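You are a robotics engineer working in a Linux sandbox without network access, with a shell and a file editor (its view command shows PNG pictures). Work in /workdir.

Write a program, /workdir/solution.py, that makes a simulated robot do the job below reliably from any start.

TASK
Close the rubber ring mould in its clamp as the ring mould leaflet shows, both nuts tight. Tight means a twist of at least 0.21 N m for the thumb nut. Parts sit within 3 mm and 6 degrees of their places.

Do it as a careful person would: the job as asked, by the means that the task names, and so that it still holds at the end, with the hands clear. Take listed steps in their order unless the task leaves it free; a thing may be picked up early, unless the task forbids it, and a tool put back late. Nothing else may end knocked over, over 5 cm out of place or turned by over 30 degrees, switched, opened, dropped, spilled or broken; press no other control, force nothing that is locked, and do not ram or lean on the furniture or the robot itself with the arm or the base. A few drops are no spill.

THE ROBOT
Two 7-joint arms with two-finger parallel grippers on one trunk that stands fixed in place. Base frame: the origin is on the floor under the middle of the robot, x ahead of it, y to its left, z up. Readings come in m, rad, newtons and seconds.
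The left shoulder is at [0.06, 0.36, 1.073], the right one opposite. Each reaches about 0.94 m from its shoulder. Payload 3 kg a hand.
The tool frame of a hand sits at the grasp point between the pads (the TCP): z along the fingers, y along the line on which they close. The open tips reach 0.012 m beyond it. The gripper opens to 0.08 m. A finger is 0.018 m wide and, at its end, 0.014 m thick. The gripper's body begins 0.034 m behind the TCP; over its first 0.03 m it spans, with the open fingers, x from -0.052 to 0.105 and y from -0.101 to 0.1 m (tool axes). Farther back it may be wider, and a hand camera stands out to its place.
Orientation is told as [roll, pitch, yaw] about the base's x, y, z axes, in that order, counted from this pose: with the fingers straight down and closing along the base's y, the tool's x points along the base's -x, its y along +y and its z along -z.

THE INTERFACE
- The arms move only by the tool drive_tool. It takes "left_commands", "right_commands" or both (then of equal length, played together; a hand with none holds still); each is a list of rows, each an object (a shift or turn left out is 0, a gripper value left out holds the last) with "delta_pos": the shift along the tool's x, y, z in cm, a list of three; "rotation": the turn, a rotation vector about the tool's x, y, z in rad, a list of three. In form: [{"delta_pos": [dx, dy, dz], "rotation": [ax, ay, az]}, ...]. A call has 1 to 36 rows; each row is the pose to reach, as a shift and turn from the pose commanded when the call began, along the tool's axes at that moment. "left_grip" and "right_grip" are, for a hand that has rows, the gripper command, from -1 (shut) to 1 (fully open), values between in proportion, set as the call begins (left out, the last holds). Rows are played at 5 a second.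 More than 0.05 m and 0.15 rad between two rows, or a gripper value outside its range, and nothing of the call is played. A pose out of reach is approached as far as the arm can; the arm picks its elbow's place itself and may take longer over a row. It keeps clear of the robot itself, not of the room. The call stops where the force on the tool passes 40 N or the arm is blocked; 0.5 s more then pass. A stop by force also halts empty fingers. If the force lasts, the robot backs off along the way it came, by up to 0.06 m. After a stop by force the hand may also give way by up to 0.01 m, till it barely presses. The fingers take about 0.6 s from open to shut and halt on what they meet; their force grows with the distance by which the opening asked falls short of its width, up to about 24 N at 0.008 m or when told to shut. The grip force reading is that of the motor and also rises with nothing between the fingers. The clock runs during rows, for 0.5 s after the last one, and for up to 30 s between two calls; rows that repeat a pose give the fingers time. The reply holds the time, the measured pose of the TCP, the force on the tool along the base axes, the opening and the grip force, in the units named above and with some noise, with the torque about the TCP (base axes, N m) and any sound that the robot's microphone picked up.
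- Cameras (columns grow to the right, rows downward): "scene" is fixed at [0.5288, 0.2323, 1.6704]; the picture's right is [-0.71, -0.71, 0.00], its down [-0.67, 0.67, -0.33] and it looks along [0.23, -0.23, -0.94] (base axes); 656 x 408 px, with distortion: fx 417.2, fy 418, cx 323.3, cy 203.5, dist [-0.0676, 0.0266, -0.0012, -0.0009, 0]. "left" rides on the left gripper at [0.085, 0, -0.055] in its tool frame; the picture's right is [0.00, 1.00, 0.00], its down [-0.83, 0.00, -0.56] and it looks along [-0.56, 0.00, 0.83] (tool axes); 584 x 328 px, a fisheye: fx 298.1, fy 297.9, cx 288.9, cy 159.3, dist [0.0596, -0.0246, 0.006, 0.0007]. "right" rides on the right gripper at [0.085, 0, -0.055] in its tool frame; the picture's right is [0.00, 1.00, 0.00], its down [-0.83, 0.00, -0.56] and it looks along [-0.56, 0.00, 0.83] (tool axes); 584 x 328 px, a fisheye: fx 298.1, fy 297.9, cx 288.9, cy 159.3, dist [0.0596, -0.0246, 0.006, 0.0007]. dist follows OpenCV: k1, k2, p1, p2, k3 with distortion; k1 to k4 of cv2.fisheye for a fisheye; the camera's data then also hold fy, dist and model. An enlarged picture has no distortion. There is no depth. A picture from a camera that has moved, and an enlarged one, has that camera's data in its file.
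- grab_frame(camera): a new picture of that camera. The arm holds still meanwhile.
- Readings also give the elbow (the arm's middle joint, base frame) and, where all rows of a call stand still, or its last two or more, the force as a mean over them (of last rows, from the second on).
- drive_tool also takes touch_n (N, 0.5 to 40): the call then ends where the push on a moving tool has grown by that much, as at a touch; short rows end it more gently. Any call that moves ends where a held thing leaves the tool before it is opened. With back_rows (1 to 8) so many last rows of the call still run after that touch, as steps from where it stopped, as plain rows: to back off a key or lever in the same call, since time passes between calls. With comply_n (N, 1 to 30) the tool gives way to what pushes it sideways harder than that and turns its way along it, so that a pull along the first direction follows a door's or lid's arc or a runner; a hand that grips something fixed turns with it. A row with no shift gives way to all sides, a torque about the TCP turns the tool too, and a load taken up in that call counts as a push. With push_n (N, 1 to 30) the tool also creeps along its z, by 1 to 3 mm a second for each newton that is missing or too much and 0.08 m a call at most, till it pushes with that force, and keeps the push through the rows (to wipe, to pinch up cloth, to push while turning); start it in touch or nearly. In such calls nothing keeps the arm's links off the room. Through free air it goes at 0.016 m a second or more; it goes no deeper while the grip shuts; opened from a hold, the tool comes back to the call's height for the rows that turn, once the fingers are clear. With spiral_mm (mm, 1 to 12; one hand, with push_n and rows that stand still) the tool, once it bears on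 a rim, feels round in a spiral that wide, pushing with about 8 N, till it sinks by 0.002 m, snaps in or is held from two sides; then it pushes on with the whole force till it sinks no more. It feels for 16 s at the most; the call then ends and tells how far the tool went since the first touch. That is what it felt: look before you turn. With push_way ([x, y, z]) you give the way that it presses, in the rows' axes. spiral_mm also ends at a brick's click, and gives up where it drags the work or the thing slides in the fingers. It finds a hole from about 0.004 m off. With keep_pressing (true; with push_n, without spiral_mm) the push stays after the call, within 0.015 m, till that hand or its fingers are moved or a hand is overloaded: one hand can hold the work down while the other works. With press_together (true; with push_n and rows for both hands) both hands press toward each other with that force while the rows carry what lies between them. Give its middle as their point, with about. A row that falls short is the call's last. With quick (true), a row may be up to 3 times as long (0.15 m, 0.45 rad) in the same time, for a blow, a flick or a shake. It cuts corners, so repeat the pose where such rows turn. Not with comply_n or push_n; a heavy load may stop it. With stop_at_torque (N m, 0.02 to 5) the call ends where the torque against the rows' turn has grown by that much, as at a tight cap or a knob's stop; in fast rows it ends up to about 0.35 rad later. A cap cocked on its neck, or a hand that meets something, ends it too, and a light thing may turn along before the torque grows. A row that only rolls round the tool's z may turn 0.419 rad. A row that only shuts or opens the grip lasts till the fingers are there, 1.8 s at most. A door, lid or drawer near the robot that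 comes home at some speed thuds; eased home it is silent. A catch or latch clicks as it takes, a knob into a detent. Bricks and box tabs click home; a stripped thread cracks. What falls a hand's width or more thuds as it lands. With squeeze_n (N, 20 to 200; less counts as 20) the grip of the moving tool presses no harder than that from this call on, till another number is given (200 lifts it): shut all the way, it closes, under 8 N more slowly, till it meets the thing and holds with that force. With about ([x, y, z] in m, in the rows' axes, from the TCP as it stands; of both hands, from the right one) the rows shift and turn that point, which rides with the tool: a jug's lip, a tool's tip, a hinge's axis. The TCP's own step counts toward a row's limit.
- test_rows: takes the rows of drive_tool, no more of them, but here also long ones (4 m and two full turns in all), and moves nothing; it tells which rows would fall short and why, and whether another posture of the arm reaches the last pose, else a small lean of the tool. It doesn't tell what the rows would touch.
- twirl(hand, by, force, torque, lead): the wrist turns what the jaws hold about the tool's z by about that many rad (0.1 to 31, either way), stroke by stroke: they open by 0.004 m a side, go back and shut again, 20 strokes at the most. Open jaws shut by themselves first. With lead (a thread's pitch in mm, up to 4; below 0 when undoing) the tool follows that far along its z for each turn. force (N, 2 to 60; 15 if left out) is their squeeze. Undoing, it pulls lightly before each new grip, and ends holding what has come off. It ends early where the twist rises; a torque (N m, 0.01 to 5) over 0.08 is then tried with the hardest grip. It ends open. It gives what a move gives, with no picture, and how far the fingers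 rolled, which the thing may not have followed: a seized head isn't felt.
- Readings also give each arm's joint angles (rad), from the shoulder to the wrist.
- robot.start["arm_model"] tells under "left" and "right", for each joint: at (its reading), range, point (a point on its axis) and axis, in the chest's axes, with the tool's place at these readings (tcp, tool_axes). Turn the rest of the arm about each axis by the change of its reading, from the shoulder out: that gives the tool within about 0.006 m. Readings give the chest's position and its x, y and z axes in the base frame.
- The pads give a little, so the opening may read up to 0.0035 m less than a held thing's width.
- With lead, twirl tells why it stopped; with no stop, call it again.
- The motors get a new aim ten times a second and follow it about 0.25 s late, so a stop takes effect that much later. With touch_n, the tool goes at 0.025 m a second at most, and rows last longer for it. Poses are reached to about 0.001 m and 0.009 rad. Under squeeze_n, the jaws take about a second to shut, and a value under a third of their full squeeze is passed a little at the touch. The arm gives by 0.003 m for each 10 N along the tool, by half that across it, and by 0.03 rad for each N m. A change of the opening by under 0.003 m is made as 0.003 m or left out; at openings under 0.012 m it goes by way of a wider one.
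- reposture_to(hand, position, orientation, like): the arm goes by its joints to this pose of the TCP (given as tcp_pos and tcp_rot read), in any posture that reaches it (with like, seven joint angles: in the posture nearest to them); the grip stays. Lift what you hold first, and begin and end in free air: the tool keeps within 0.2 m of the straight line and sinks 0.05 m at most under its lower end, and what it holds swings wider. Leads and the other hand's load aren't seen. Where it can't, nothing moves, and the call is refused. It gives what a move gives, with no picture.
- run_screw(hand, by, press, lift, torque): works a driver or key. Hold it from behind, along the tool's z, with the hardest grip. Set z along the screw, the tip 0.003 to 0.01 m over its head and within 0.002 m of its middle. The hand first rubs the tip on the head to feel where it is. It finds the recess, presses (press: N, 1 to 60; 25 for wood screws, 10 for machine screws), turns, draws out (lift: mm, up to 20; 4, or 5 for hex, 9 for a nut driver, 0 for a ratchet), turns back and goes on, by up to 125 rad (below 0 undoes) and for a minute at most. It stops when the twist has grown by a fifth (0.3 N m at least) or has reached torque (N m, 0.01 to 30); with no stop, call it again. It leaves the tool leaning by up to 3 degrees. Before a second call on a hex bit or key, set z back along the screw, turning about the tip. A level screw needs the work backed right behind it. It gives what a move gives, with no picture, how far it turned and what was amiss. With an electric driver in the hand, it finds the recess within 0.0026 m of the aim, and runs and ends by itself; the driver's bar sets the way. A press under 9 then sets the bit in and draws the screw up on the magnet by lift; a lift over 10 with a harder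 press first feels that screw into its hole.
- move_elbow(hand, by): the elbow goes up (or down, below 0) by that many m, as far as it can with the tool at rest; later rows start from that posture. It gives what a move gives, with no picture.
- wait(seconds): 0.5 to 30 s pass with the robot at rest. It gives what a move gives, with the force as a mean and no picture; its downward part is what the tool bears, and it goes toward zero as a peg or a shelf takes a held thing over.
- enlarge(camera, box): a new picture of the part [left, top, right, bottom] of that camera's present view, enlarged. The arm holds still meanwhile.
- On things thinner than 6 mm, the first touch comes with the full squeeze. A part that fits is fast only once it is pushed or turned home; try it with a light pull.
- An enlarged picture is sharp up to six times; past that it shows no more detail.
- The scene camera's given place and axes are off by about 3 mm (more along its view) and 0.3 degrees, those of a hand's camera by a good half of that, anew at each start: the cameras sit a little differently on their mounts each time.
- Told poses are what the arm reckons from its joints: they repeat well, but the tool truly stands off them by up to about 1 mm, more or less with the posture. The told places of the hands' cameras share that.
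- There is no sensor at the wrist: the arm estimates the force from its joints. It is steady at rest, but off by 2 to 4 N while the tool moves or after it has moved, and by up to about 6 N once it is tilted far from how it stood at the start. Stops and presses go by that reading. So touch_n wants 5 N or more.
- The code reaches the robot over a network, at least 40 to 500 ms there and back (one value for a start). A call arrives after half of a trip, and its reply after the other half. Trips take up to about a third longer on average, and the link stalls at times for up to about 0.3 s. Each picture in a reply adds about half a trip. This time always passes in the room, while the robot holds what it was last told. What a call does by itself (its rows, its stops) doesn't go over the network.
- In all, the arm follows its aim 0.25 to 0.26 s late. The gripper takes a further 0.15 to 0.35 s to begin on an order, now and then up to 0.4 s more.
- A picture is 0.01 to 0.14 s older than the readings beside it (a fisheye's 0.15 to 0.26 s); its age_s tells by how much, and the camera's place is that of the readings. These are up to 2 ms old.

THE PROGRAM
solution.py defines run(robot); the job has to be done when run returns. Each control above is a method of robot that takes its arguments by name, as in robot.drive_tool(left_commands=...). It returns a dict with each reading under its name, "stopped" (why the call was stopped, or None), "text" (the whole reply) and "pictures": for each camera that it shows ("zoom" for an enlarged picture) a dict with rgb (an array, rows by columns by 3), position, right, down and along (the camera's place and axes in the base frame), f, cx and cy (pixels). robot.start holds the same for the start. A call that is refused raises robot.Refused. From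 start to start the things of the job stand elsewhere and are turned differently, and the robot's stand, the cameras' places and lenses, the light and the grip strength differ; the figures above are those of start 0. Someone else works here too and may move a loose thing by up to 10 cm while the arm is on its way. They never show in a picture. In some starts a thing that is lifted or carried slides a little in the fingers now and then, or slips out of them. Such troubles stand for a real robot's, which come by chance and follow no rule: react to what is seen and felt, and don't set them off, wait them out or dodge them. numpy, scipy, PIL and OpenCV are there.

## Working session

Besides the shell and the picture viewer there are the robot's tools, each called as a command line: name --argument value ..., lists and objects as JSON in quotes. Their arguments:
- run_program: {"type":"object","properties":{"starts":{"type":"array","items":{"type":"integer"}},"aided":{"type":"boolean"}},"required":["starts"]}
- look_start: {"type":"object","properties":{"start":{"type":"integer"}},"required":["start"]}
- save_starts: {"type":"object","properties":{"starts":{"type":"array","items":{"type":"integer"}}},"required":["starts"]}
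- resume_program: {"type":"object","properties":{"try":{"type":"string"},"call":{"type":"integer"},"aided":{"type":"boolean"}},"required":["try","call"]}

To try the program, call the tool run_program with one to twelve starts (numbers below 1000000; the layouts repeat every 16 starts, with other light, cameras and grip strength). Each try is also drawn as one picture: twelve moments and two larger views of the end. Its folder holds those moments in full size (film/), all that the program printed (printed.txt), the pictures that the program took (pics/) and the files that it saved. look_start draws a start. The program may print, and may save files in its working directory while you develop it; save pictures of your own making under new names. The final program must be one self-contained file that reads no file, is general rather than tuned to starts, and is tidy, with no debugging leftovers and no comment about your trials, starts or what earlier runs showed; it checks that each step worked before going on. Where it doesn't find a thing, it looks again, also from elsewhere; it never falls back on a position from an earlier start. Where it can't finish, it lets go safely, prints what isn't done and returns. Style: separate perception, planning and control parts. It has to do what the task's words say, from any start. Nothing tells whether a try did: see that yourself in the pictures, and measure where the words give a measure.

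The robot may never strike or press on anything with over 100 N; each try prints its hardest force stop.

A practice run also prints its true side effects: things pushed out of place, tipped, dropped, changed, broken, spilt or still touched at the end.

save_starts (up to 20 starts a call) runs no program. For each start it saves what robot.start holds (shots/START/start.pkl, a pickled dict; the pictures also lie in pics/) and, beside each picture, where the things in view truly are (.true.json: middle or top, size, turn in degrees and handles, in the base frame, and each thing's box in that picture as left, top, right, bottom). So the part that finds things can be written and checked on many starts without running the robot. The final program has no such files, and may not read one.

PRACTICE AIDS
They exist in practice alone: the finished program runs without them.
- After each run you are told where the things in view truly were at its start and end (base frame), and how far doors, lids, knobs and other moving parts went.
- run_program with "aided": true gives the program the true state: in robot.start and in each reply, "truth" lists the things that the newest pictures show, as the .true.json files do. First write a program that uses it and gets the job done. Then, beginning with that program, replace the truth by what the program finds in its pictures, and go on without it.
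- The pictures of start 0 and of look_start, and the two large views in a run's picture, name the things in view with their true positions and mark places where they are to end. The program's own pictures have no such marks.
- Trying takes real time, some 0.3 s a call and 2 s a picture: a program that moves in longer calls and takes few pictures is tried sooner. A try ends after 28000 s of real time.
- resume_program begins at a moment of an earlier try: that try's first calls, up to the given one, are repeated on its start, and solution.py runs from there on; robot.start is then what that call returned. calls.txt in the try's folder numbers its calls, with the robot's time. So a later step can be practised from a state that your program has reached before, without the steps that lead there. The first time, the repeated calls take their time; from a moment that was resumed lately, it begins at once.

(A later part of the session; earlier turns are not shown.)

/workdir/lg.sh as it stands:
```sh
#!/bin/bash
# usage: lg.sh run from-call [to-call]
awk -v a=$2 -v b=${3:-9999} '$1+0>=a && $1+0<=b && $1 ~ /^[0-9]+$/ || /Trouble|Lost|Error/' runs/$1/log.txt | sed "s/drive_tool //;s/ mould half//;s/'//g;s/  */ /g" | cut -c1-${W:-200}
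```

run_program --starts '[93,94,95,96,97,98,99,108]'

```text
start 93: the program ran to its end; ended at 1111 s after 310 calls; force stops 0; side effects: none; picture: runs/041_start93/film.png
truly, at the start (base frame, m): mould clamp middle [0.695, 0.005, 0.776], turned -99.0 degrees; yellow mould half middle [0.746, 0.225, 0.748], turned -159.0 degrees; pink mould half middle [0.792, -0.131, 0.748], turned -94.0 degrees; pressure plate middle [0.516, 0.187, 0.744], turned 107.0 degrees; slim brass core middle [0.615, 0.149, 0.751], turned -56.0 degrees; stout brass core middle [0.527, -0.107, 0.751], turned -22.0 degrees; brass sprue bush middle [0.711, 0.153, 0.757], turned 134.0 degrees; thumb nut middle [0.817, -0.029, 0.747], turned 23.0 degrees; thumb nut middle [0.573, -0.001, 0.747], turned -131.0 degrees; black case middle [0.63, 0.31, 0.749], turned -94.0 degrees; white card box right front ear middle [0.583, 0.392, 0.741], turned to -0.0 degrees (shut 90.0, open 0.0); white card box right side middle [0.668, 0.392, 0.741], turned to 0.0 degrees (shut 90.0, open 0.0); orange case middle [0.72, 0.305, 0.749], turned -82.0 degrees; white card box inner wall middle [0.536, 0.5, 0.741], turned to 0.0 degrees (shut 90.0, open 0.0); white card box wall top middle [0.56, 0.5, 0.741], turned to -0.0 degrees (shut 90.0, open 0.0); white card box front wall middle [0.585, 0.5, 0.741], turned to -0.0 degrees (shut 90.0, open 0.0)
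truly, at the end (base frame, m): mould clamp middle [0.694, 0.004, 0.776], turned -100.0 degrees; yellow mould half middle [0.695, 0.003, 0.76], turned -100.0 degrees; pink mould half middle [0.694, 0.003, 0.776], turned -100.0 degrees; pressure plate middle [0.694, 0.004, 0.788], turned 80.0 degrees; slim brass core middle [0.697, 0.02, 0.771], turned -43.0 degrees; stout brass core middle [0.692, -0.013, 0.771], turned -21.0 degrees; brass sprue bush middle [0.677, 0.006, 0.789], turned 139.0 degrees; thumb nut middle [0.685, -0.051, 0.799], turned -45.0 degrees; thumb nut middle [0.704, 0.059, 0.799], turned -179.0 degrees; white card box inner wall middle [0.536, 0.5, 0.741], turned to 0.0 degrees (shut 90.0, open 0.0); white card box wall top middle [0.56, 0.5, 0.741], turned to -0.0 degrees (shut 90.0, open 0.0); white card box front wall middle [0.585, 0.5, 0.741], turned to -0.0 degrees (shut 90.0, open 0.0); white card box left front ear middle [0.583, 0.608, 0.741], turned to -0.0 degrees (shut 90.0, open 0.0); white card box right front ear middle [0.583, 0.392, 0.741], turned to -0.0 degrees (shut 90.0, open 0.0); white card box middle [0.668, 0.5, 0.741], turned -90.0 degrees; red case middle [0.63, 0.69, 0.749], turned -85.0 degrees
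truly, parts that move: white card box right front ear turns from 90 (shut) to 0 (open) degrees: -0 at the start, -0 to -0 on the way, -0 at the end; white card box right side turns from 90 (shut) to 0 (open) degrees: 0 at the start, 0 to 0 on the way, 0 at the end; white card box inner wall turns from 90 (shut) to 0 (open) degrees: 0 at the start, 0 to 0 on the way, 0 at the end; white card box wall top turns from 90 (shut) to 0 (open) degrees: -0 at the start, -0 to -0 on the way, -0 at the end; white card box front wall turns from 90 (shut) to 0 (open) degrees: -0 at the start, -0 to -0 on the way, -0 at the end; white card box left front ear turns from 90 (shut) to 0 (open) degrees: -0 at the start, -0 to -0 on the way, -0 at the end; white card box right back ear turns from 90 (shut) to 0 (open) degrees: 0 at the start, 0 to 0 on the way, 0 at the end; white card box right lid wing turns from 90 (shut) to 0 (open) degrees: 0 at the start, 0 to 0 on the way, 0 at the end
178 Set back: the thumb nut is not where it was.
310 The mould is closed and both nuts are tight.

start 94: the program ran to its end; ended at 978 s after 263 calls; force stops 0; side effects: none; picture: runs/041_start94/film.png
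truly, at the start (base frame, m): mould clamp middle [0.63, -0.084, 0.776], turned -90.0 degrees; yellow mould half middle [0.559, 0.101, 0.748], turned 46.0 degrees; pink mould half middle [0.694, -0.223, 0.748], turned -54.0 degrees; pressure plate middle [0.472, -0.291, 0.744], turned 8.0 degrees; slim brass core middle [0.71, -0.025, 0.751], turned -26.0 degrees; stout brass core middle [0.766, -0.081, 0.751], turned -162.0 degrees; brass sprue bush middle [0.434, 0.136, 0.757], turned -38.0 degrees; thumb nut middle [0.513, -0.054, 0.747], turned -27.0 degrees; thumb nut middle [0.514, -0.142, 0.747], turned 94.0 degrees; black case middle [0.53, 0.21, 0.749], turned -94.0 degrees; orange case middle [0.62, 0.205, 0.749], turned -82.0 degrees; white card box right side middle [0.568, 0.292, 0.741], turned to 0.0 degrees (shut 90.0, open 0.0); white card box right front ear middle [0.483, 0.292, 0.741], turned to -0.0 degrees (shut 90.0, open 0.0); white card box right back ear middle [0.651, 0.292, 0.741], turned to 0.0 degrees (shut 90.0, open 0.0); white card box middle [0.568, 0.4, 0.741], turned -90.0 degrees; white card box front wall middle [0.485, 0.4, 0.741], turned to -0.0 degrees (shut 90.0, open 0.0)
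truly, at the end (base frame, m): mould clamp middle [0.627, -0.085, 0.776], turned -91.0 degrees; yellow mould half middle [0.627, -0.085, 0.76], turned -91.0 degrees; pink mould half middle [0.628, -0.086, 0.776], turned -90.0 degrees; pressure plate middle [0.626, -0.085, 0.788], turned 89.0 degrees; slim brass core middle [0.628, -0.068, 0.771], turned -87.0 degrees; stout brass core middle [0.627, -0.101, 0.771], turned -133.0 degrees; brass sprue bush middle [0.61, -0.085, 0.789], turned -38.0 degrees; thumb nut middle [0.627, -0.029, 0.799], turned -62.0 degrees; thumb nut middle [0.626, -0.141, 0.799], turned 41.0 degrees; white card box left front ear middle [0.483, 0.508, 0.741], turned to -0.0 degrees (shut 90.0, open 0.0); white card box inner wall middle [0.436, 0.4, 0.741], turned to 0.0 degrees (shut 90.0, open 0.0); white card box wall top middle [0.46, 0.4, 0.741], turned to -0.0 degrees (shut 90.0, open 0.0); white card box front wall middle [0.485, 0.4, 0.741], turned to -0.0 degrees (shut 90.0, open 0.0); red case middle [0.53, 0.59, 0.749], turned -85.0 degrees; white card box left side middle [0.568, 0.508, 0.741], turned to 0.0 degrees (shut 90.0, open 0.0); white card box middle [0.568, 0.4, 0.741], turned -90.0 degrees
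truly, parts that move: white card box right side turns from 90 (shut) to 0 (open) degrees: 0 at the start, 0 to 0 on the way, 0 at the end; white card box right front ear turns from 90 (shut) to 0 (open) degrees: -0 at the start, -0 to -0 on the way, -0 at the end; white card box right back ear turns from 90 (shut) to 0 (open) degrees: 0 at the start, 0 to 0 on the way, 0 at the end; white card box front wall turns from 90 (shut) to 0 (open) degrees: -0 at the start, -0 to -0 on the way, -0 at the end; white card box left front ear turns from 90 (shut) to 0 (open) degrees: -0 at the start, -0 to -0 on the way, -0 at the end; white card box inner wall turns from 90 (shut) to 0 (open) degrees: 0 at the start, 0 to 0 on the way, 0 at the end; white card box wall top turns from 90 (shut) to 0 (open) degrees: -0 at the start, -0 to -0 on the way, -0 at the end; white card box left side turns from 90 (shut) to 0 (open) degrees: 0 at the start, 0 to 0 on the way, 0 at the end
263 The mould is closed and both nuts are tight.

start 95: the program ran to its end; ended at 1305 s after 570 calls; force stops 1, the hardest at 44 N; side effects: none; picture: runs/041_start95/film.png
truly, at the start (base frame, m): mould clamp middle [0.801, -0.061, 0.776], turned 52.0 degrees; yellow mould half middle [0.626, 0.18, 0.748], turned 99.0 degrees; pink mould half middle [0.695, -0.216, 0.748], turned -60.0 degrees; pressure plate middle [0.666, -0.065, 0.744], turned -96.0 degrees; slim brass core middle [0.793, 0.178, 0.751], turned 157.0 degrees; stout brass core middle [0.577, 0.042, 0.751], turned 163.0 degrees; brass sprue bush middle [0.875, 0.102, 0.757], turned 117.0 degrees; thumb nut middle [0.589, -0.033, 0.747], turned 140.0 degrees; thumb nut middle [0.654, 0.086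, 0.747], turned 113.0 degrees; white card box right front ear middle [0.633, 0.342, 0.741], turned to -0.0 degrees (shut 90.0, open 0.0); black case middle [0.68, 0.26, 0.749], turned -94.0 degrees; white card box right side middle [0.718, 0.342, 0.741], turned to 0.0 degrees (shut 90.0, open 0.0); white card box inner wall middle [0.586, 0.45, 0.741], turned to 0.0 degrees (shut 90.0, open 0.0); white card box wall top middle [0.61, 0.45, 0.741], turned to -0.0 degrees (shut 90.0, open 0.0); white card box front wall middle [0.635, 0.45, 0.741], turned to -0.0 degrees (shut 90.0, open 0.0); orange case middle [0.77, 0.255, 0.749], turned -82.0 degrees
truly, at the end (base frame, m): mould clamp middle [0.756, -0.037, 0.776], turned 87.0 degrees; yellow mould half middle [0.757, -0.037, 0.76], turned 87.0 degrees; pink mould half middle [0.757, -0.037, 0.776], turned 89.0 degrees; pressure plate middle [0.756, -0.037, 0.802], turned -93.0 degrees; slim brass core middle [0.756, -0.054, 0.771], turned 162.0 degrees; stout brass core middle [0.757, -0.02, 0.771], turned 164.0 degrees; brass sprue bush middle [0.875, 0.102, 0.757], turned 117.0 degrees; thumb nut middle [0.589, -0.033, 0.747], turned 140.0 degrees; thumb nut middle [0.759, 0.019, 0.807], turned 123.0 degrees; white card box inner wall middle [0.586, 0.45, 0.741], turned to 0.0 degrees (shut 90.0, open 0.0); white card box wall top middle [0.61, 0.45, 0.741], turned to -0.0 degrees (shut 90.0, open 0.0); white card box left front ear middle [0.633, 0.558, 0.741], turned to -0.0 degrees (shut 90.0, open 0.0); white card box front wall middle [0.635, 0.45, 0.741], turned to -0.0 degrees (shut 90.0, open 0.0); white card box right front ear middle [0.633, 0.342, 0.741], turned to -0.0 degrees (shut 90.0, open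 0.0)
truly, parts that move: white card box right front ear turns from 90 (shut) to 0 (open) degrees: -0 at the start, -0 to -0 on the way, -0 at the end; white card box right side turns from 90 (shut) to 0 (open) degrees: 0 at the start, 0 to 0 on the way, 0 at the end; white card box inner wall turns from 90 (shut) to 0 (open) degrees: 0 at the start, 0 to 0 on the way, 0 at the end; white card box wall top turns from 90 (shut) to 0 (open) degrees: -0 at the start, -0 to -0 on the way, -0 at the end; white card box front wall turns from 90 (shut) to 0 (open) degrees: -0 at the start, -0 to -0 on the way, -0 at the end; white card box left front ear turns from 90 (shut) to 0 (open) degrees: -0 at the start, -0 to -0 on the way, -0 at the end; white card box right back ear turns from 90 (shut) to 0 (open) degrees: 0 at the start, 0 to 0 on the way, 0 at the end; white card box right lid wing turns from 90 (shut) to 0 (open) degrees: 0 at the start, 0 to 0 on the way, 0 at the end
212 Set back: the clamp is not where it was.
238 Set back: the clamp is not where it was.
265 Set back: the clamp is not where it was.
292 Set back: the clamp is not where it was.
319 Set back: the clamp is not where it was.
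348 Set back: the clamp is not where it was.
375 Set back: the clamp is not where it was.
404 Set back: the clamp is not where it was.
431 Set back: the clamp is not where it was.
458 Set back: the clamp is not where it was.
486 Set back: the clamp is not where it was.
513 Set back: the clamp is not where it was.
541 Set back: the clamp is not where it was.
568 Set back: the clamp is not where it was.
570 Not done: the thumb nut is not in its place; the thumb nut is not in its place; the sprue bush is not in its place; the nuts are not tight.

start 96: the program ran to its end; ended at 1327 s after 423 calls; force stops 0; side effects: none; picture: runs/041_start96/film.png
truly, at the start (base frame, m): mould clamp middle [0.764, 0.002, 0.776], turned -3.0 degrees; yellow mould half middle [0.642, 0.108, 0.748], turned 103.0 degrees; pink mould half middle [0.736, 0.148, 0.748], turned -25.0 degrees; pressure plate middle [0.606, -0.03, 0.744], turned -93.0 degrees; slim brass core middle [0.758, 0.222, 0.751], turned -47.0 degrees; stout brass core middle [0.607, 0.304, 0.751], turned -114.0 degrees; brass sprue bush middle [0.835, -0.176, 0.757], turned 112.0 degrees; thumb nut middle [0.83, -0.106, 0.747], turned -139.0 degrees; thumb nut middle [0.584, -0.17, 0.747], turned -52.0 degrees; black case middle [0.68, 0.31, 0.749], turned -94.0 degrees; orange case middle [0.77, 0.305, 0.749], turned -82.0 degrees; white card box right front ear middle [0.633, 0.392, 0.741], turned to -0.0 degrees (shut 90.0, open 0.0); white card box right side middle [0.718, 0.392, 0.741], turned to 0.0 degrees (shut 90.0, open 0.0); bush block middle [0.82, 0.14, 0.75], turned -90.0 degrees; white card box right back ear middle [0.801, 0.392, 0.741], turned to 0.0 degrees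 (shut 90.0, open 0.0); white card box front wall middle [0.635, 0.5, 0.741], turned to -0.0 degrees (shut 90.0, open 0.0)
truly, at the end (base frame, m): mould clamp middle [0.622, -0.092, 0.776], turned -1.0 degrees; yellow mould half middle [0.623, -0.092, 0.76], turned -1.0 degrees; pink mould half middle [0.623, -0.092, 0.776], turned -1.0 degrees; pressure plate middle [0.623, -0.092, 0.788], turned 179.0 degrees; slim brass core middle [0.606, -0.092, 0.771], turned -54.0 degrees; stout brass core middle [0.638, -0.093, 0.771], turned -115.0 degrees; brass sprue bush middle [0.623, -0.109, 0.789], turned 115.0 degrees; thumb nut middle [0.678, -0.093, 0.799], turned -150.0 degrees; thumb nut middle [0.566, -0.091, 0.799], turned -108.0 degrees; white card box inner wall middle [0.586, 0.5, 0.741], turned to 0.0 degrees (shut 90.0, open 0.0); white card box wall top middle [0.61, 0.5, 0.741], turned to -0.0 degrees (shut 90.0, open 0.0); white card box front wall middle [0.635, 0.5, 0.741], turned to -0.0 degrees (shut 90.0, open 0.0); white card box left front ear middle [0.633, 0.608, 0.741], turned to -0.0 degrees (shut 90.0, open 0.0); white card box right front ear middle [0.633, 0.392, 0.741], turned to -0.0 degrees (shut 90.0, open 0.0)
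truly, parts that move: white card box right front ear turns from 90 (shut) to 0 (open) degrees: -0 at the start, -0 to -0 on the way, -0 at the end; white card box right side turns from 90 (shut) to 0 (open) degrees: 0 at the start, 0 to 0 on the way, 0 at the end; white card box right back ear turns from 90 (shut) to 0 (open) degrees: 0 at the start, 0 to 0 on the way, 0 at the end; white card box front wall turns from 90 (shut) to 0 (open) degrees: -0 at the start, -0 to -0 on the way, -0 at the end; white card box inner wall turns from 90 (shut) to 0 (open) degrees: 0 at the start, 0 to 0 on the way, 0 at the end; white card box wall top turns from 90 (shut) to 0 (open) degrees: -0 at the start, -0 to -0 on the way, -0 at the end; white card box left front ear turns from 90 (shut) to 0 (open) degrees: -0 at the start, -0 to -0 on the way, -0 at the end; white card box right lid wing turns from 90 (shut) to 0 (open) degrees: 0 at the start, 0 to 0 on the way, 0 at the end
74 Set back: the yellow mould half is not where it was.
201 Set back: the part slipped out of the fingers.
235 Set back: the part slipped out of the fingers.
423 The mould is closed and both nuts are tight.

start 97: the program ran to its end; ended at 1212 s after 312 calls; force stops 0; side effects: none; picture: runs/041_start97/film.png
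truly, at the start (base frame, m): mould clamp middle [0.663, 0.028, 0.776], turned 5.0 degrees; yellow mould half middle [0.503, 0.28, 0.748], turned 40.0 degrees; pink mould half middle [0.424, -0.088, 0.748], turned 105.0 degrees; pressure plate middle [0.469, 0.056, 0.744], turned -95.0 degrees; slim brass core middle [0.504, -0.087, 0.751], turned -56.0 degrees; stout brass core middle [0.625, 0.294, 0.751], turned 83.0 degrees; brass sprue bush middle [0.638, -0.107, 0.757], turned 61.0 degrees; thumb nut middle [0.513, 0.183, 0.747], turned -101.0 degrees; thumb nut middle [0.566, -0.069, 0.747], turned -145.0 degrees; bush block middle [0.67, 0.19, 0.75], turned -90.0 degrees; black case middle [0.53, 0.36, 0.749], turned -94.0 degrees; orange case middle [0.62, 0.355, 0.749], turned -82.0 degrees; ring mould leaflet middle [0.906, 0.15, 0.873], turned -97.0 degrees; white card box right side middle [0.568, 0.442, 0.741], turned to 0.0 degrees (shut 90.0, open 0.0); white card box right front ear middle [0.483, 0.442, 0.741], turned to -0.0 degrees (shut 90.0, open 0.0); white card box right back ear middle [0.651, 0.442, 0.741], turned to 0.0 degrees (shut 90.0, open 0.0)
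truly, at the end (base frame, m): mould clamp middle [0.65, 0.028, 0.776], turned 4.0 degrees; yellow mould half middle [0.651, 0.028, 0.76], turned 4.0 degrees; pink mould half middle [0.65, 0.028, 0.776], turned 5.0 degrees; pressure plate middle [0.651, 0.028, 0.788], turned -175.0 degrees; slim brass core middle [0.634, 0.027, 0.771], turned -53.0 degrees; stout brass core middle [0.667, 0.029, 0.771], turned 84.0 degrees; brass sprue bush middle [0.652, 0.011, 0.789], turned 66.0 degrees; thumb nut middle [0.706, 0.032, 0.799], turned -159.0 degrees; thumb nut middle [0.595, 0.023, 0.799], turned 163.0 degrees; white card box inner wall middle [0.436, 0.55, 0.741], turned to 0.0 degrees (shut 90.0, open 0.0); white card box wall top middle [0.46, 0.55, 0.741], turned to -0.0 degrees (shut 90.0, open 0.0); white card box front wall middle [0.485, 0.55, 0.741], turned to -0.0 degrees (shut 90.0, open 0.0); white card box right front ear middle [0.483, 0.442, 0.741], turned to -0.0 degrees (shut 90.0, open 0.0); white card box left front ear middle [0.483, 0.658, 0.741], turned to -0.0 degrees (shut 90.0, open 0.0); black case middle [0.53, 0.36, 0.749], turned -94.0 degrees; white card box middle [0.568, 0.55, 0.741], turned -90.0 degrees
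truly, parts that move: white card box right side turns from 90 (shut) to 0 (open) degrees: 0 at the start, 0 to 0 on the way, 0 at the end; white card box right front ear turns from 90 (shut) to 0 (open) degrees: -0 at the start, -0 to -0 on the way, -0 at the end; white card box right back ear turns from 90 (shut) to 0 (open) degrees: 0 at the start, 0 to 0 on the way, 0 at the end; white card box inner wall turns from 90 (shut) to 0 (open) degrees: 0 at the start, 0 to 0 on the way, 0 at the end; white card box wall top turns from 90 (shut) to 0 (open) degrees: -0 at the start, -0 to -0 on the way, -0 at the end; white card box front wall turns from 90 (shut) to 0 (open) degrees: -0 at the start, -0 to -0 on the way, -0 at the end; white card box left front ear turns from 90 (shut) to 0 (open) degrees: -0 at the start, -0 to -0 on the way, -0 at the end; white card box right lid wing turns from 90 (shut) to 0 (open) degrees: 0 at the start, 0 to 0 on the way, 0 at the end
111 Set back: the slim core is not where it was.
312 The mould is closed and both nuts are tight.

start 98: the program ran to its end; ended at 1372 s after 369 calls; force stops 1, the hardest at 40 N; side effects: none; picture: runs/041_start98/film.png
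truly, at the start (base frame, m): mould clamp middle [0.579, 0.036, 0.776], turned 106.0 degrees; yellow mould half middle [0.528, 0.251, 0.748], turned -147.0 degrees; pink mould half middle [0.561, -0.114, 0.748], turned 122.0 degrees; pressure plate middle [0.429, 0.04, 0.744], turned -86.0 degrees; slim brass core middle [0.694, 0.099, 0.751], turned -44.0 degrees; stout brass core middle [0.678, -0.107, 0.751], turned -40.0 degrees; brass sprue bush middle [0.689, 0.057, 0.757], turned -16.0 degrees; thumb nut middle [0.472, -0.084, 0.747], turned 164.0 degrees; thumb nut middle [0.445, 0.262, 0.747], turned -129.0 degrees; black case middle [0.53, 0.36, 0.749], turned -94.0 degrees; orange case middle [0.62, 0.355, 0.749], turned -82.0 degrees; white card box right front ear middle [0.483, 0.442, 0.741], turned to -0.0 degrees (shut 90.0, open 0.0); bush block middle [0.67, 0.19, 0.75], turned -90.0 degrees; white card box right side middle [0.568, 0.442, 0.741], turned to 0.0 degrees (shut 90.0, open 0.0); ring mould leaflet middle [0.881, 0.103, 0.873], turned -84.0 degrees; white card box right back ear middle [0.651, 0.442, 0.741], turned to 0.0 degrees (shut 90.0, open 0.0)
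truly, at the end (base frame, m): mould clamp middle [0.573, 0.031, 0.776], turned 102.0 degrees; yellow mould half middle [0.574, 0.032, 0.76], turned 102.0 degrees; pink mould half middle [0.575, 0.032, 0.776], turned 102.0 degrees; pressure plate middle [0.574, 0.031, 0.788], turned -78.0 degrees; slim brass core middle [0.578, 0.015, 0.771], turned 0.0 degrees; stout brass core middle [0.571, 0.047, 0.771], turned -45.0 degrees; brass sprue bush middle [0.592, 0.035, 0.789], turned -19.0 degrees; thumb nut middle [0.562, 0.086, 0.799], turned 107.0 degrees; thumb nut middle [0.585, -0.024, 0.799], turned 153.0 degrees; white card box inner wall middle [0.436, 0.55, 0.741], turned to 0.0 degrees (shut 90.0, open 0.0); white card box wall top middle [0.46, 0.55, 0.741], turned to -0.0 degrees (shut 90.0, open 0.0); white card box front wall middle [0.485, 0.55, 0.741], turned to -0.0 degrees (shut 90.0, open 0.0); white card box right front ear middle [0.483, 0.442, 0.741], turned to -0.0 degrees (shut 90.0, open 0.0); white card box left front ear middle [0.483, 0.658, 0.741], turned to -0.0 degrees (shut 90.0, open 0.0); black case middle [0.53, 0.36, 0.749], turned -94.0 degrees; white card box middle [0.568, 0.55, 0.741], turned -90.0 degrees
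truly, parts that move: white card box right front ear turns from 90 (shut) to 0 (open) degrees: -0 at the start, -0 to -0 on the way, -0 at the end; white card box right side turns from 90 (shut) to 0 (open) degrees: 0 at the start, 0 to 0 on the way, 0 at the end; white card box right back ear turns from 90 (shut) to 0 (open) degrees: 0 at the start, 0 to 0 on the way, 0 at the end; white card box inner wall turns from 90 (shut) to 0 (open) degrees: 0 at the start, 0 to 0 on the way, 0 at the end; white card box wall top turns from 90 (shut) to 0 (open) degrees: -0 at the start, -0 to -0 on the way, -0 at the end; white card box front wall turns from 90 (shut) to 0 (open) degrees: -0 at the start, -0 to -0 on the way, -0 at the end; white card box left front ear turns from 90 (shut) to 0 (open) degrees: -0 at the start, -0 to -0 on the way, -0 at the end; white card box right lid wing turns from 90 (shut) to 0 (open) degrees: 0 at the start, 0 to 0 on the way, 0 at the end
136 Set back: the pressure plate is not where it was.
287 Set back: a nut has jammed above the plate.
369 The mould is closed and both nuts are tight.

start 99: the program ran to its end; ended at 1003 s after 290 calls; force stops 0; side effects: none; picture: runs/041_start99/film.png
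truly, at the start (base frame, m): mould clamp middle [0.559, -0.043, 0.776], turned 38.0 degrees; yellow mould half middle [0.479, 0.184, 0.748], turned -167.0 degrees; pink mould half middle [0.632, -0.213, 0.748], turned 62.0 degrees; pressure plate middle [0.608, 0.179, 0.744], turned 179.0 degrees; slim brass core middle [0.396, -0.037, 0.751], turned -170.0 degrees; stout brass core middle [0.689, -0.122, 0.751], turned 23.0 degrees; brass sprue bush middle [0.703, -0.001, 0.757], turned 166.0 degrees; thumb nut middle [0.564, 0.09, 0.747], turned 109.0 degrees; thumb nut middle [0.519, -0.217, 0.747], turned 164.0 degrees; bush block middle [0.67, 0.09, 0.75], turned -90.0 degrees; black case middle [0.53, 0.26, 0.749], turned -94.0 degrees; orange case middle [0.62, 0.255, 0.749], turned -82.0 degrees; white card box right front ear middle [0.483, 0.342, 0.741], turned to -0.0 degrees (shut 90.0, open 0.0); white card box right side middle [0.568, 0.342, 0.741], turned to 0.0 degrees (shut 90.0, open 0.0); white card box right back ear middle [0.651, 0.342, 0.741], turned to 0.0 degrees (shut 90.0, open 0.0)
truly, at the end (base frame, m): mould clamp middle [0.558, -0.042, 0.776], turned 38.0 degrees; yellow mould half middle [0.559, -0.042, 0.76], turned 38.0 degrees; pink mould half middle [0.558, -0.042, 0.776], turned 37.0 degrees; pressure plate middle [0.558, -0.042, 0.788], turned 38.0 degrees; slim brass core middle [0.545, -0.052, 0.771], turned -177.0 degrees; stout brass core middle [0.571, -0.032, 0.771], turned 15.0 degrees; brass sprue bush middle [0.569, -0.056, 0.789], turned 160.0 degrees; thumb nut middle [0.514, -0.076, 0.799], turned 66.0 degrees; thumb nut middle [0.602, -0.007, 0.799], turned 144.0 degrees; white card box inner wall middle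 [0.436, 0.45, 0.741], turned to 0.0 degrees (shut 90.0, open 0.0); white card box wall top middle [0.46, 0.45, 0.741], turned to -0.0 degrees (shut 90.0, open 0.0); white card box front wall middle [0.485, 0.45, 0.741], turned to -0.0 degrees (shut 90.0, open 0.0); white card box left front ear middle [0.483, 0.558, 0.741], turned to -0.0 degrees (shut 90.0, open 0.0); white card box right front ear middle [0.483, 0.342, 0.741], turned to -0.0 degrees (shut 90.0, open 0.0); red case middle [0.53, 0.64, 0.749], turned -85.0 degrees; white card box middle [0.568, 0.45, 0.741], turned -90.0 degrees
truly, parts that move: white card box right front ear turns from 90 (shut) to 0 (open) degrees: -0 at the start, -0 to -0 on the way, -0 at the end; white card box right side turns from 90 (shut) to 0 (open) degrees: 0 at the start, 0 to 0 on the way, 0 at the end; white card box right back ear turns from 90 (shut) to 0 (open) degrees: 0 at the start, 0 to 0 on the way, 0 at the end; white card box inner wall turns from 90 (shut) to 0 (open) degrees: 0 at the start, 0 to 0 on the way, 0 at the end; white card box wall top turns from 90 (shut) to 0 (open) degrees: -0 at the start, -0 to -0 on the way, -0 at the end; white card box front wall turns from 90 (shut) to 0 (open) degrees: -0 at the start, -0 to -0 on the way, -0 at the end; white card box left front ear turns from 90 (shut) to 0 (open) degrees: -0 at the start, -0 to -0 on the way, -0 at the end; white card box right lid wing turns from 90 (shut) to 0 (open) degrees: 0 at the start, 0 to 0 on the way, 0 at the end
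123 Set back: the pressure plate is not where it was.
290 The mould is closed and both nuts are tight.

start 108: the program ran to its end; ended at 1008 s after 290 calls; force stops 0; side effects: none; picture: runs/041_start108/film.png
truly, at the start (base frame, m): mould clamp middle [0.694, -0.078, 0.776], turned -88.0 degrees; yellow mould half middle [0.547, 0.078, 0.748], turned -173.0 degrees; pink mould half middle [0.542, -0.235, 0.748], turned 172.0 degrees; pressure plate middle [0.817, -0.199, 0.744], turned -97.0 degrees; slim brass core middle [0.617, -0.1, 0.751], turned -31.0 degrees; stout brass core middle [0.575, -0.173, 0.751], turned -58.0 degrees; brass sprue bush middle [0.573, -0.067, 0.757], turned -160.0 degrees; thumb nut middle [0.51, -0.04, 0.747], turned 25.0 degrees; thumb nut middle [0.617, -0.262, 0.747], turned 4.0 degrees; black case middle [0.63, 0.21, 0.749], turned -94.0 degrees; white card box right front ear middle [0.583, 0.292, 0.741], turned to -0.0 degrees (shut 90.0, open 0.0); orange case middle [0.72, 0.205, 0.749], turned -82.0 degrees; bush block middle [0.77, 0.04, 0.75], turned -90.0 degrees; white card box right side middle [0.668, 0.292, 0.741], turned to 0.0 degrees (shut 90.0, open 0.0); white card box inner wall middle [0.536, 0.4, 0.741], turned to 0.0 degrees (shut 90.0, open 0.0); white card box wall top middle [0.56, 0.4, 0.741], turned to -0.0 degrees (shut 90.0, open 0.0)
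truly, at the end (base frame, m): mould clamp middle [0.691, -0.078, 0.776], turned -88.0 degrees; yellow mould half middle [0.692, -0.078, 0.76], turned -88.0 degrees; pink mould half middle [0.692, -0.077, 0.776], turned -87.0 degrees; pressure plate middle [0.692, -0.078, 0.788], turned -88.0 degrees; slim brass core middle [0.692, -0.06, 0.771], turned 38.0 degrees; stout brass core middle [0.693, -0.093, 0.771], turned -54.0 degrees; brass sprue bush middle [0.676, -0.078, 0.789], turned -157.0 degrees; thumb nut middle [0.689, -0.022, 0.799], turned -41.0 degrees; thumb nut middle [0.694, -0.134, 0.799], turned -55.0 degrees; white card box inner wall middle [0.536, 0.4, 0.741], turned to 0.0 degrees (shut 90.0, open 0.0); white card box left front ear middle [0.583, 0.508, 0.741], turned to -0.0 degrees (shut 90.0, open 0.0); white card box wall top middle [0.56, 0.4, 0.741], turned to -0.0 degrees (shut 90.0, open 0.0); white card box front wall middle [0.585, 0.4, 0.741], turned to -0.0 degrees (shut 90.0, open 0.0); red case middle [0.63, 0.59, 0.749], turned -85.0 degrees; white card box left side middle [0.668, 0.508, 0.741], turned to 0.0 degrees (shut 90.0, open 0.0); white card box right front ear middle [0.583, 0.292, 0.741], turned to -0.0 degrees (shut 90.0, open 0.0)
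truly, parts that move: white card box right front ear turns from 90 (shut) to 0 (open) degrees: -0 at the start, -0 to -0 on the way, -0 at the end; white card box right side turns from 90 (shut) to 0 (open) degrees: 0 at the start, 0 to 0 on the way, 0 at the end; white card box inner wall turns from 90 (shut) to 0 (open) degrees: 0 at the start, 0 to 0 on the way, 0 at the end; white card box wall top turns from 90 (shut) to 0 (open) degrees: -0 at the start, -0 to -0 on the way, -0 at the end; white card box left front ear turns from 90 (shut) to 0 (open) degrees: -0 at the start, -0 to -0 on the way, -0 at the end; white card box front wall turns from 90 (shut) to 0 (open) degrees: -0 at the start, -0 to -0 on the way, -0 at the end; white card box left side turns from 90 (shut) to 0 (open) degrees: 0 at the start, 0 to 0 on the way, 0 at the end; white card box right back ear turns from 90 (shut) to 0 (open) degrees: 0 at the start, 0 to 0 on the way, 0 at the end
43 Set back: the pressure plate is not where it was.
290 The mould is closed and both nuts are tight.
```

```bash
cd /workdir; W=220 ./lg.sh 041_start95 165 240 | grep -v "    fit" 
```

```text
165 332 r n=1 {right_grip: 0.45} p=[756.2 -37.4 783. ] F=[-2.4 -2. -1.2] Mz=-0.02 w=57.7/0 j3=0.51 j7=-0.87 ez=1.13 | 
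166 334 r n=8 {} p=[755.7 -37.1 820.9] F=[-2.3 -1.9 -2.9] Mz=-0.07 w=57.7/0 j3=0.52 j7=-0.85 ez=1.15 | 
167 336 r n=3 {} p=[756.3 -37.5 827.8] F=[-1.3 -0.8 -0.9] Mz=-0.06 w=57.7/0 j3=0.52 j7=-0.87 ez=1.16 | 
168 336 fit clamp v1 sup=0.86 d=[ 0. 0.3 -0.2] r=[-0. -0. -0.3] 
168 336 fit clamp v1 sup=0.85 d=[ 0. 0. -0.] r=[0. 0. 0.] 
168 336 fit pink v1 sup=1.00 d=[-0.4 -0.3 -0. ] r=[-0. 0. -0.1] 
168 336 fit pink v1 sup=1.00 d=[-0.4 -0.3 -2.5] r=[-0. 0. -0.1] 
168 336 fit pink v1 sup=1.00 d=[-0.4 -0.3 -5. ] r=[-0. 0. -0.1] 
168 336 fit pink v1 sup=0.18 d=[ 0.7 1.2 -3.5] r=[ 0. 0. -0.2] 
168 336 fit pink v1 sup=0.10 d=[ 0.9 0.1 -2.3] r=[ 0. 0. -2.7] 
168 336 fit pink v1 sup=0.14 d=[-0.3 0.4 2.2] r=[-0. 0. -0.1] 
168 336 fit pink v1 sup=0.15 d=[ 0.4 -0.3 0.9] r=[-0. -0. -0.2] 
168 336 INPLACE pink True mounted=True [(-0.0, 0, 1.0), (0.0, 0, 1.0), (15.9, 0, 0.15)]
168 336 drag 
169 341 r n=18 {right_grip: -1.0} p=[674.3 23.8 800. ] F=[-1.9 -1.5 0.5] Mz=-0.10 w=0.0/32 j3=0.27 j7=0.81 ez=1.20 | 
170 341 fit pressure plate v1 sup=1.00 d=[ 0.2 -0.8 -0.6] r=[0. 0. 0.] 
171 343 r n=7 {} p=[674.5 23.3 765. ] F=[-1.7 -0.8 1.3] Mz=0.09 w=0.0/32 j3=0.25 j7=0.82 ez=1.18 | 
172 345 r n=4 {touch_n: 7.0} p=[675.1 23.4 753.7] F=[-1.3 -0.4 -1.3] Mz=0.02 w=0.0/32 j3=0.24 j7=0.83 ez=1.17 | 
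173 350 r n=25 {touch_n: 18.0} p=[667. -50. 754.2] F=[-2.6 1.1 0.6] Mz=0.06 w=0.0/32 j3=0.23 j7=0.76 ez=1.21 | 
174 352 r n=3 {} p=[667.5 -46.3 753.5] F=[-2.4 -2. 0.1] Mz=0.03 w=0.0/32 j3=0.23 j7=0.77 ez=1.21 | 
175 354 r n=8 {} p=[667.8 -45.9 798.4] F=[-2.1 -1.9 -1.8] Mz=-0.08 w=0.0/31 j3=0.25 j7=0.76 ez=1.24 | 
175 354 carry_out pressure plate right cost=0.2 host=clamp tilt=[0.0, 0.0]
176 358 r n=18 {right_grip: 0.5} p=[ 657.2 -134.9 799.2] F=[-1.9 0.7 -1.1] Mz=0.11 w=60.2/0 j3=0.54 j7=-0.75 ez=1.25 | 
177 358 fit pressure plate v1 sup=1.00 d=[0.9 1.8 0.5] r=[-0. 0. -0.4] 
178 360 r n=7 {} p=[ 657.5 -131.9 766. ] F=[-2.5 -2.8 -0.8] Mz=-0.05 w=60.2/0 j3=0.50 j7=-0.72 ez=1.23 | 
179 362 r n=4 {touch_n: 7.0} p=[ 657.6 -132.6 754.2] F=[-1.6 -0.4 0.9] Mz=-0.14 w=60.2/0 j3=0.50 j7=-0.71 ez=1.22 | 
180 363 r n=1 {right_grip: -1.0} p=[ 657.8 -132.7 754.2] F=[-2.4 -1.2 -1.1] Mz=-0.18 w=51.8/42 j3=0.49 j7=-0.70 ez=1.22 | 
180 363 line_up 
181 364 r n=4 {} p=[ 657.4 -132.9 768.8] F=[-2.5 -0.8 -2.7] Mz=-0.08 w=51.8/42 j3=0.51 j7=-0.71 ez=1.23 | 
182 367 r n=10 {} p=[646.1 -30.7 879.2] F=[-1.1 -1. -2.6] Mz=-0.15 w=51.8/42 j3=0.63 j7=-0.70 ez=1.27 | 
183 367 fit clamp v1 sup=0.88 d=[-0.4 -0.7 -0.6] r=[-0. -0. -0.1] 
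183 367 fit clamp v1 sup=0.87 d=[ 0.4 0. -0. ] r=[-0. 0. 0.] 
183 367 fit pink v1 sup=0.99 d=[-0.1 0.1 -0. ] r=[-0. 0. -0.] 
184 370 r n=8 {} p=[755.6 -38.1 840.4] F=[-3.5 -1.2 -2. ] Mz=0.14 w=51.8/42 j3=0.53 j7=-0.86 ez=1.17 | 
185 370 fit pressure plate v1 sup=0.95 d=[-0.2 -0.3 0.4] r=[ 0. 0.1 -0.1] 
185 370 fit clamp v1 sup=1.00 d=[-0. 0.6 0.2] r=[ 0. -0. -0.1] 
185 370 MEAS slid=[-0.2 -0.3 0.4] off=[ 0.1 -1.4 43.2] r=[ 0.3 -0.1 -0.1]
185 370 push_home 
186 371 r n=3 {} p=[755. -37. 830.4] F=[-1.5 -1.9 -2. ] Mz=0.04 w=51.8/42 j3=0.52 j7=-0.86 ez=1.16 | 
187 374 r n=11 {touch_n: 7.0} p=[755.7 -36.4 798.1] F=[-2.5 -0.5 -1.5] Mz=0.03 w=51.8/42 j3=0.50 j7=-0.86 ez=1.14 | 
188 374 fit pressure plate v1 sup=0.90 d=[-0.1 0.1 0.6] r=[-0.4 0.1 -0.1] 
188 374 fit clamp v1 sup=0.79 d=[0.5 0.2 0.3] r=[-0. 0. -0.2] 
188 374 fit clamp v1 sup=0.82 d=[-0. -0. 0.2] r=[-0. 0. 0.] 
188 374 MEAS slid=[-0.1 0.1 0.6] off=[-0.4 0.2 1. ] r=[-0.5 0.2 -0. ]
188 374 let_go 
189 375 r n=1 {right_grip: 0.5} p=[755.8 -36.5 798.4] F=[-2.5 -0.1 -0.3] Mz=0.01 w=59.6/0 j3=0.50 j7=-0.87 ez=1.14 | 
190 377 r n=8 {} p=[756.2 -36.3 843.4] F=[-2.1 -0.5 -1.4] Mz=-0.11 w=59.6/0 j3=0.55 j7=-0.86 ez=1.16 | 
191 377 fit clamp v1 sup=0.90 d=[-0.4 -0.1 -0. ] r=[0. 0. 0.4] 
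191 377 fit clamp v1 sup=0.90 d=[-0. 0. -0.] r=[-0. 0. 0.] 
191 377 fit pressure plate v1 sup=0.94 d=[ 0.1 0.2 -0. ] r=[-0. 0. 0.2] 
191 377 fit pressure plate v1 sup=0.94 d=[ 0.1 0.2 -2.5] r=[-0. 0. 0.2] 
191 377 fit pressure plate v1 sup=0.94 d=[ 0.1 0.2 -5. ] r=[-0. 0. 0.2] 
191 377 fit pressure plate v1 sup=0.38 d=[-0.7 -0.1 -4.3] r=[0. 0. 0.2] 
191 377 fit pressure plate v1 sup=0.21 d=[-0.1 -1. 0.2] r=[ 0. -0. 0.2] 
191 377 fit pressure plate v1 sup=0.22 d=[-1.4 0.7 2.6] r=[-0. 0. 0.1] 
191 377 fit pressure plate v1 sup=0.22 d=[-1.4 0.7 0.1] r=[-0. 0. 0.1] 
191 377 fit pressure plate v1 sup=0.32 d=[0.2 0.1 2.7] r=[0. 0. 0.] 
191 377 fit pressure plate v1 sup=0.36 d=[ 0.1 -1.6 0.2] r=[-0. 0. 0.] 
191 377 fit pressure plate v1 sup=0.32 d=[ 0.3 0.7 -2.2] r=[ 0. -0. 0.] 
191 377 fit pressure plate v1 sup=0.31 d=[ 0.3 0.8 -4.7] r=[ 0. -0. 0.] 
191 377 fit pressure plate v1 sup=0.05 d=[ 0.2 0.5 -1.9] r=[-0. 0. -0.2] 
191 377 INPLACE pressure plate True mounted=True [(-0.0, 0, 0.94), (-0.0, 0, 0.94), (25.6, 0, 0.05)]
191 377 carry_out thumb nut left cost=0.3 host=clamp tilt=[0.0, 0.0]
192 383 r n=20 {right_grip: 1.0} p=[ 376.6 -498.4 1071.3] F=[-1.8 -0.7 -0.3] Mz=0.05 w=79.8/0 j3=0.28 j7=-0.57 ez=1.37 | 
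193 384 r n=3 {right_grip: 1.0} p=[ 379.8 -500.2 1072.8] F=[-2.1 -0.4 -1.5] Mz=0.00 w=79.8/0 j3=0.27 j7=-0.57 ez=1.37 | 
194 385 reposture_to r n=0 {hand: right, position: [0.3798, -0.5, 1.0729], orientation: [0.0, 0.0, 0.0], like: [-0.41, -0.5, 0.0, 2.5, 0.0, 1.1, -0.41]} p=[ 379.5 -500. 1072.5] F=[-2.6 -0.7 -1.2] Mz=0.01 w=79.8/0 j3=0.10
195 389 l n=18 {left_grip: -0.07} p=[652. 86.1 800.7] F=[ 0.1 -1.8 0.2] Mz=0.07 w=36.7/0 j3=0.32 j7=-0.78 ez=1.26 | 
196 389 fit thumb nut v1 sup=0.91 d=[ 0.9 -0.6 0.4] r=[ 0. -0. -0.8] 
196 389 fit thumb nut v1 sup=0.91 d=[ 0.9 -0.6 0.4] r=[ 0. -0. 14.2] 
197 391 l n=4 {} p=[654.7 86.3 773.3] F=[ 1. -1.6 1.2] Mz=0.08 w=36.7/0 j3=0.30 j7=-0.78 ez=1.24 | 
198 392 l n=6 {touch_n: 7.0} p=[654.5 85.3 757.6] F=[ 0.3 -1.4 0.7] Mz=0.22 w=36.7/0 j3=0.29 j7=-0.78 ez=1.23 | 
199 394 l n=1 {left_grip: -1.0} p=[654. 85.4 756.8] F=[-0.6 -1.5 0.1] Mz=-0.03 w=27.7/42 j3=0.29 j7=-0.78 ez=1.23 | 
199 394 line_up 
200 395 l n=4 {} p=[653.7 85.6 771.6] F=[ 0.5 -0.4 -2.2] Mz=-0.01 w=27.7/42 j3=0.30 j7=-0.78 ez=1.24 | 
201 398 l n=11 {} p=[759.1 19.3 926.5] F=[-0.3 0.7 -0.1] Mz=-0.09 w=27.7/42 j3=0.32 j7=-0.81 ez=1.19 | 
202 398 fit clamp v1 sup=0.89 d=[ 1.5 -0.4 -0.6] r=[-0. -0. -0.1] 
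202 398 fit clamp v1 sup=0.92 d=[ 0.1 -0.2 -0.1] r=[ 0. -0. -0.1] 
202 398 fit pressure plate v1 sup=0.97 d=[-0.1 0.2 0. ] r=[-0. 0. 0.2] 
203 400 l n=7 {} p=[760.4 17.9 843.9] F=[ 0.5 -0.7 -0.8] Mz=0.09 w=27.7/42 j3=0.30 j7=-0.80 ez=1.16 | 
204 400 fit thumb nut v1 sup=0.85 d=[-0.1 -0.3 0.8] r=[-0. -0.2 0. ] 
204 400 fit clamp v1 sup=0.71 d=[-0.3 -0.2 0.3] r=[-0. 0. -0.1] 
204 400 fit clamp v1 sup=0.96 d=[-0.1 -0.6 -0.1] r=[-0. -0. 0.] 
204 400 fit pressure plate v1 sup=0.90 d=[0.1 0.1 0.1] r=[-0. -0. -0.1] 
204 400 MEAS slid=[-0.1 -0.3 0.8] off=[ 0.4 0.3 28.8] r=[-0. -0.4 0.1]
204 400 push_home 
205 402 l n=3 {} p=[760.7 17.7 832.8] F=[-0.1 -0.7 -0.7] Mz=0.10 w=27.7/42 j3=0.29 j7=-0.80 ez=1.15 | 
206 404 l n=8 {touch_n: 7.0} p=[760. 18.1 816.1] F=[ 0.4 -1.3 1. ] Mz=0.12 w=27.2/42 j3=0.29 j7=-0.80 ez=1.14 | stopped in row 8 (left hand): TOUCH
207 406 l n=5 {push_n: 12.0} p=[760.1 18.1 816.1] F=[-6.5 1.9 13. ] Mz=0.10 w=27.2/42 j3=0.29 j7=-0.80 ez=1.14 | 
208 406 fit thumb nut v1 sup=0.55 d=[-0.4 0.7 -0.3] r=[-0.2 0. 0.2] 
208 406 fit thumb nut v1 sup=0.56 d=[-0.3 0.7 2.7] r=[-0.2 0. 0.2] 
208 406 fit thumb nut v1 sup=0.14 d=[-0.6 1.3 -4.6] r=[1.7 0.4 0.1] 
208 406 fit thumb nut v1 sup=0.11 d=[-2.3 7.9 6.9] r=[-1.5 -0.4 0. ] 
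208 406 fit thumb nut v1 sup=0.17 d=[ 0. -0.8 0.6] r=[-7.3 -1.5 0. ] 
208 406 fit thumb nut v1 sup=0.14 d=[-0.4 0.4 5.8] r=[-9.1 -1.8 0. ] 
208 406 fit thumb nut v1 sup=0.56 d=[-0.4 0.7 -0.3] r=[-8.6 -1.7 0.2] 
208 406 fit thumb nut v1 sup=0.29 d=[-1.5 3.4 0.8] r=[ 8.9 1.8 -0. ] 
208 406 fit thumb nut v1 sup=0.25 d=[ 0.3 -3.2 -1.8] r=[2.6 0.6 0. ] 
208 406 fit thumb nut v1 sup=0.14 d=[-1.8 5.7 1.7] r=[ 5.4 1. -0. ] 
208 406 fit thumb nut v1 sup=0.17 d=[-0.1 -0.4 0.9] r=[-15.4 -3.2 0. ] 
208 406 fit thumb nut v1 sup=0.31 d=[ 0. -1.1 -3.6] r=[-1.3 -0.2 0.1] 
208 406 fit thumb nut v1 sup=0.59 d=[-0.3 0.6 -0.3] r=[8.1 1.7 0.2] 
208 406 fit thumb nut v1 sup=0.20 d=[-1.3 5. 4.6] r=[-7.1 -1.6 0.1] 
208 406 fit thumb nut v1 sup=0.18 d=[ 0.1 -1.3 -2.6] r=[0.8 0.2 0. ] 
208 406 fit thumb nut v1 sup=0.56 d=[-0.3 0.6 -3.3] r=[8.1 1.7 0.2] 
208 406 fit thumb nut v1 sup=0.18 d=[ 0.1 -1.3 0.3] r=[0.8 0.2 0.1] 
208 406 fit thumb nut v1 sup=0.09 d=[ 0.5 0.5 -6.9] r=[ 3.5 0.8 -0. ] 
208 406 fit clamp v1 sup=0.44 d=[-1.6 2.1 0. ] r=[ 0. 0. -0.9] 
208 406 MEAS slid=[-0.4 0.7 -0.3] off=[ 0.4 -0.8 0.6] r=[-0.1 -0.3 1.2]
208 406 let_go 
209 408 l n=1 {left_grip: -0.07} p=[760. 18. 816.1] F=[ 0.1 -1.6 0.9] Mz=0.14 w=37.0/0 j3=0.29 j7=-0.79 ez=1.14 | 
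210 410 l n=8 {} p=[760. 17.8 854.6] F=[-0.3 0. -0.5] Mz=-0.13 w=37.0/0 j3=0.30 j7=-0.81 ez=1.16 | 
211 412 l n=3 {} p=[760. 17.7 861.4] F=[ 0.1 -0.9 -0.7] Mz=0.04 w=37.0/0 j3=0.29 j7=-0.80 ez=1.17 | 
212 412 fit clamp v1 sup=0.40 d=[ 1.8 -1.3 0.1] r=[0. 0. 0.8] 
212 412 PRINT Set back: the clamp is not where it was.
213 416 l n=20 {left_grip: 1.0} p=[ 379.4 500.4 1072. ] F=[ 0.4 -0.5 -0.5] Mz=-0.22 w=80.1/0 j3=-0.06 j7=-0.38 ez=1.38 | 
214 420 r n=13 {right_grip: 1.0} p=[ 518.5 -160.7 1088. ] F=[-1.5 -2.9 -1. ] Mz=-0.07 w=79.8/0 j3=0.60 j7=0.38 ez=1.37 | 
216 422 r n=9 {right_grip: 1.0} p=[ 696.6 -160.8 1080.8] F=[-2.7 -1.3 -1.4] Mz=0.00 w=79.8/0 j3=0.55 j7=0.43 ez=1.28 | 
218 426 r n=16 {right_grip: 1.0} p=[ 379.6 -499.3 1072.6] F=[-2. -0.8 -1.6] Mz=0.05 w=79.8/0 j3=0.14 j7=-0.49 ez=1.38 | 
219 429 l n=13 {left_grip: 1.0} p=[ 520.6 159.8 1088.8] F=[ 1.4 -0.8 -0.1] Mz=-0.01 w=80.1/0 j3=0.40 j7=0.36 ez=1.38 | 
221 432 l n=9 {left_grip: 1.0} p=[ 696.3 159.2 1083.5] F=[ 1. -2.1 -0.5] Mz=-0.12 w=80.1/0 j3=0.38 j7=0.38 ez=1.28 | 
222 432 survey -> [clamp, thumb nut]
223 441 l n=16 {left_grip: 1.0} p=[ 379.2 500.4 1071.8] F=[-0.3 -1.2 1.3] Mz=0.00 w=80.1/0 j3=-0.01 j7=-0.41 ez=1.38 | 
224 445 r n=18 {right_grip: 1.0} p=[ 713.7 -41.3 1055.5] F=[-1.8 -2.1 0.1] Mz=-0.08 w=79.8/0 j3=0.59 j7=0.62 ez=1.27 | 
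226 448 r n=12 {right_grip: 1.0} p=[ 588.3 -341. 1087. ] F=[-0.5 -1.4 -0.7] Mz=0.11 w=79.8/0 j3=0.57 j7=0.12 ez=1.36 | 
228 451 r n=13 {right_grip: 1.0} p=[ 558.5 27.9 1082.7] F=[-1.9 -1.6 -1.2] Mz=0.00 w=79.8/0 j3=0.78 j7=0.36 ez=1.29 | 
230 456 r n=18 {right_grip: 1.0} p=[ 379.6 -500.3 1071.3] F=[-2.1 -1.2 -0.5] Mz=0.07 w=79.8/0 j3=0.17 j7=-0.52 ez=1.38 | 
231 460 l n=18 {left_grip: 1.0} p=[ 715.6 40.2 1055.8] F=[ 1. -0.1 0.7] Mz=0.02 w=80.1/0 j3=0.43 j7=0.57 ez=1.27 | 
233 463 l n=12 {left_grip: 1.0} p=[ 588.6 339.6 1089. ] F=[ 1.7 -0.7 -0.8] Mz=0.12 w=80.1/0 j3=0.37 j7=0.09 ez=1.36 | 
235 466 l n=13 {left_grip: 1.0} p=[ 560.9 -27.8 1086.4] F=[ 0.3 -1.7 0.6] Mz=-0.16 w=80.1/0 j3=0.62 j7=0.31 ez=1.30 | 
236 466 survey -> [thumb nut]
237 478 l n=10 {left_grip: 1.0} p=[718.3 37.2 915.4] F=[ 1. -1.2 -1.3] Mz=0.01 w=80.1/0 j3=0.50 j7=0.23 ez=1.25 | 
238 478 fit clamp v1 sup=0.39 d=[ 1.9 -0.7 -0.4] r=[ 0. -0. -0.2] 
238 478 PRINT Set back: the clamp is not where it was.
239 483 l n=19 {left_grip: 1.0} p=[ 380. 500.1 1073. ] F=[-0.3 -0.5 -0.8] Mz=-0.11 w=80.1/0 j3=0.16 j7=-0.51 ez=1.38 | 
240 486 r n=13 {right_grip: 1.0} p=[ 520.4 -160.9 1086.9] F=[-2.4 -2.7 -1.4] Mz=-0.05 w=79.8/0 j3=0.72 j7=0.41 ez=1.37 | 
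```

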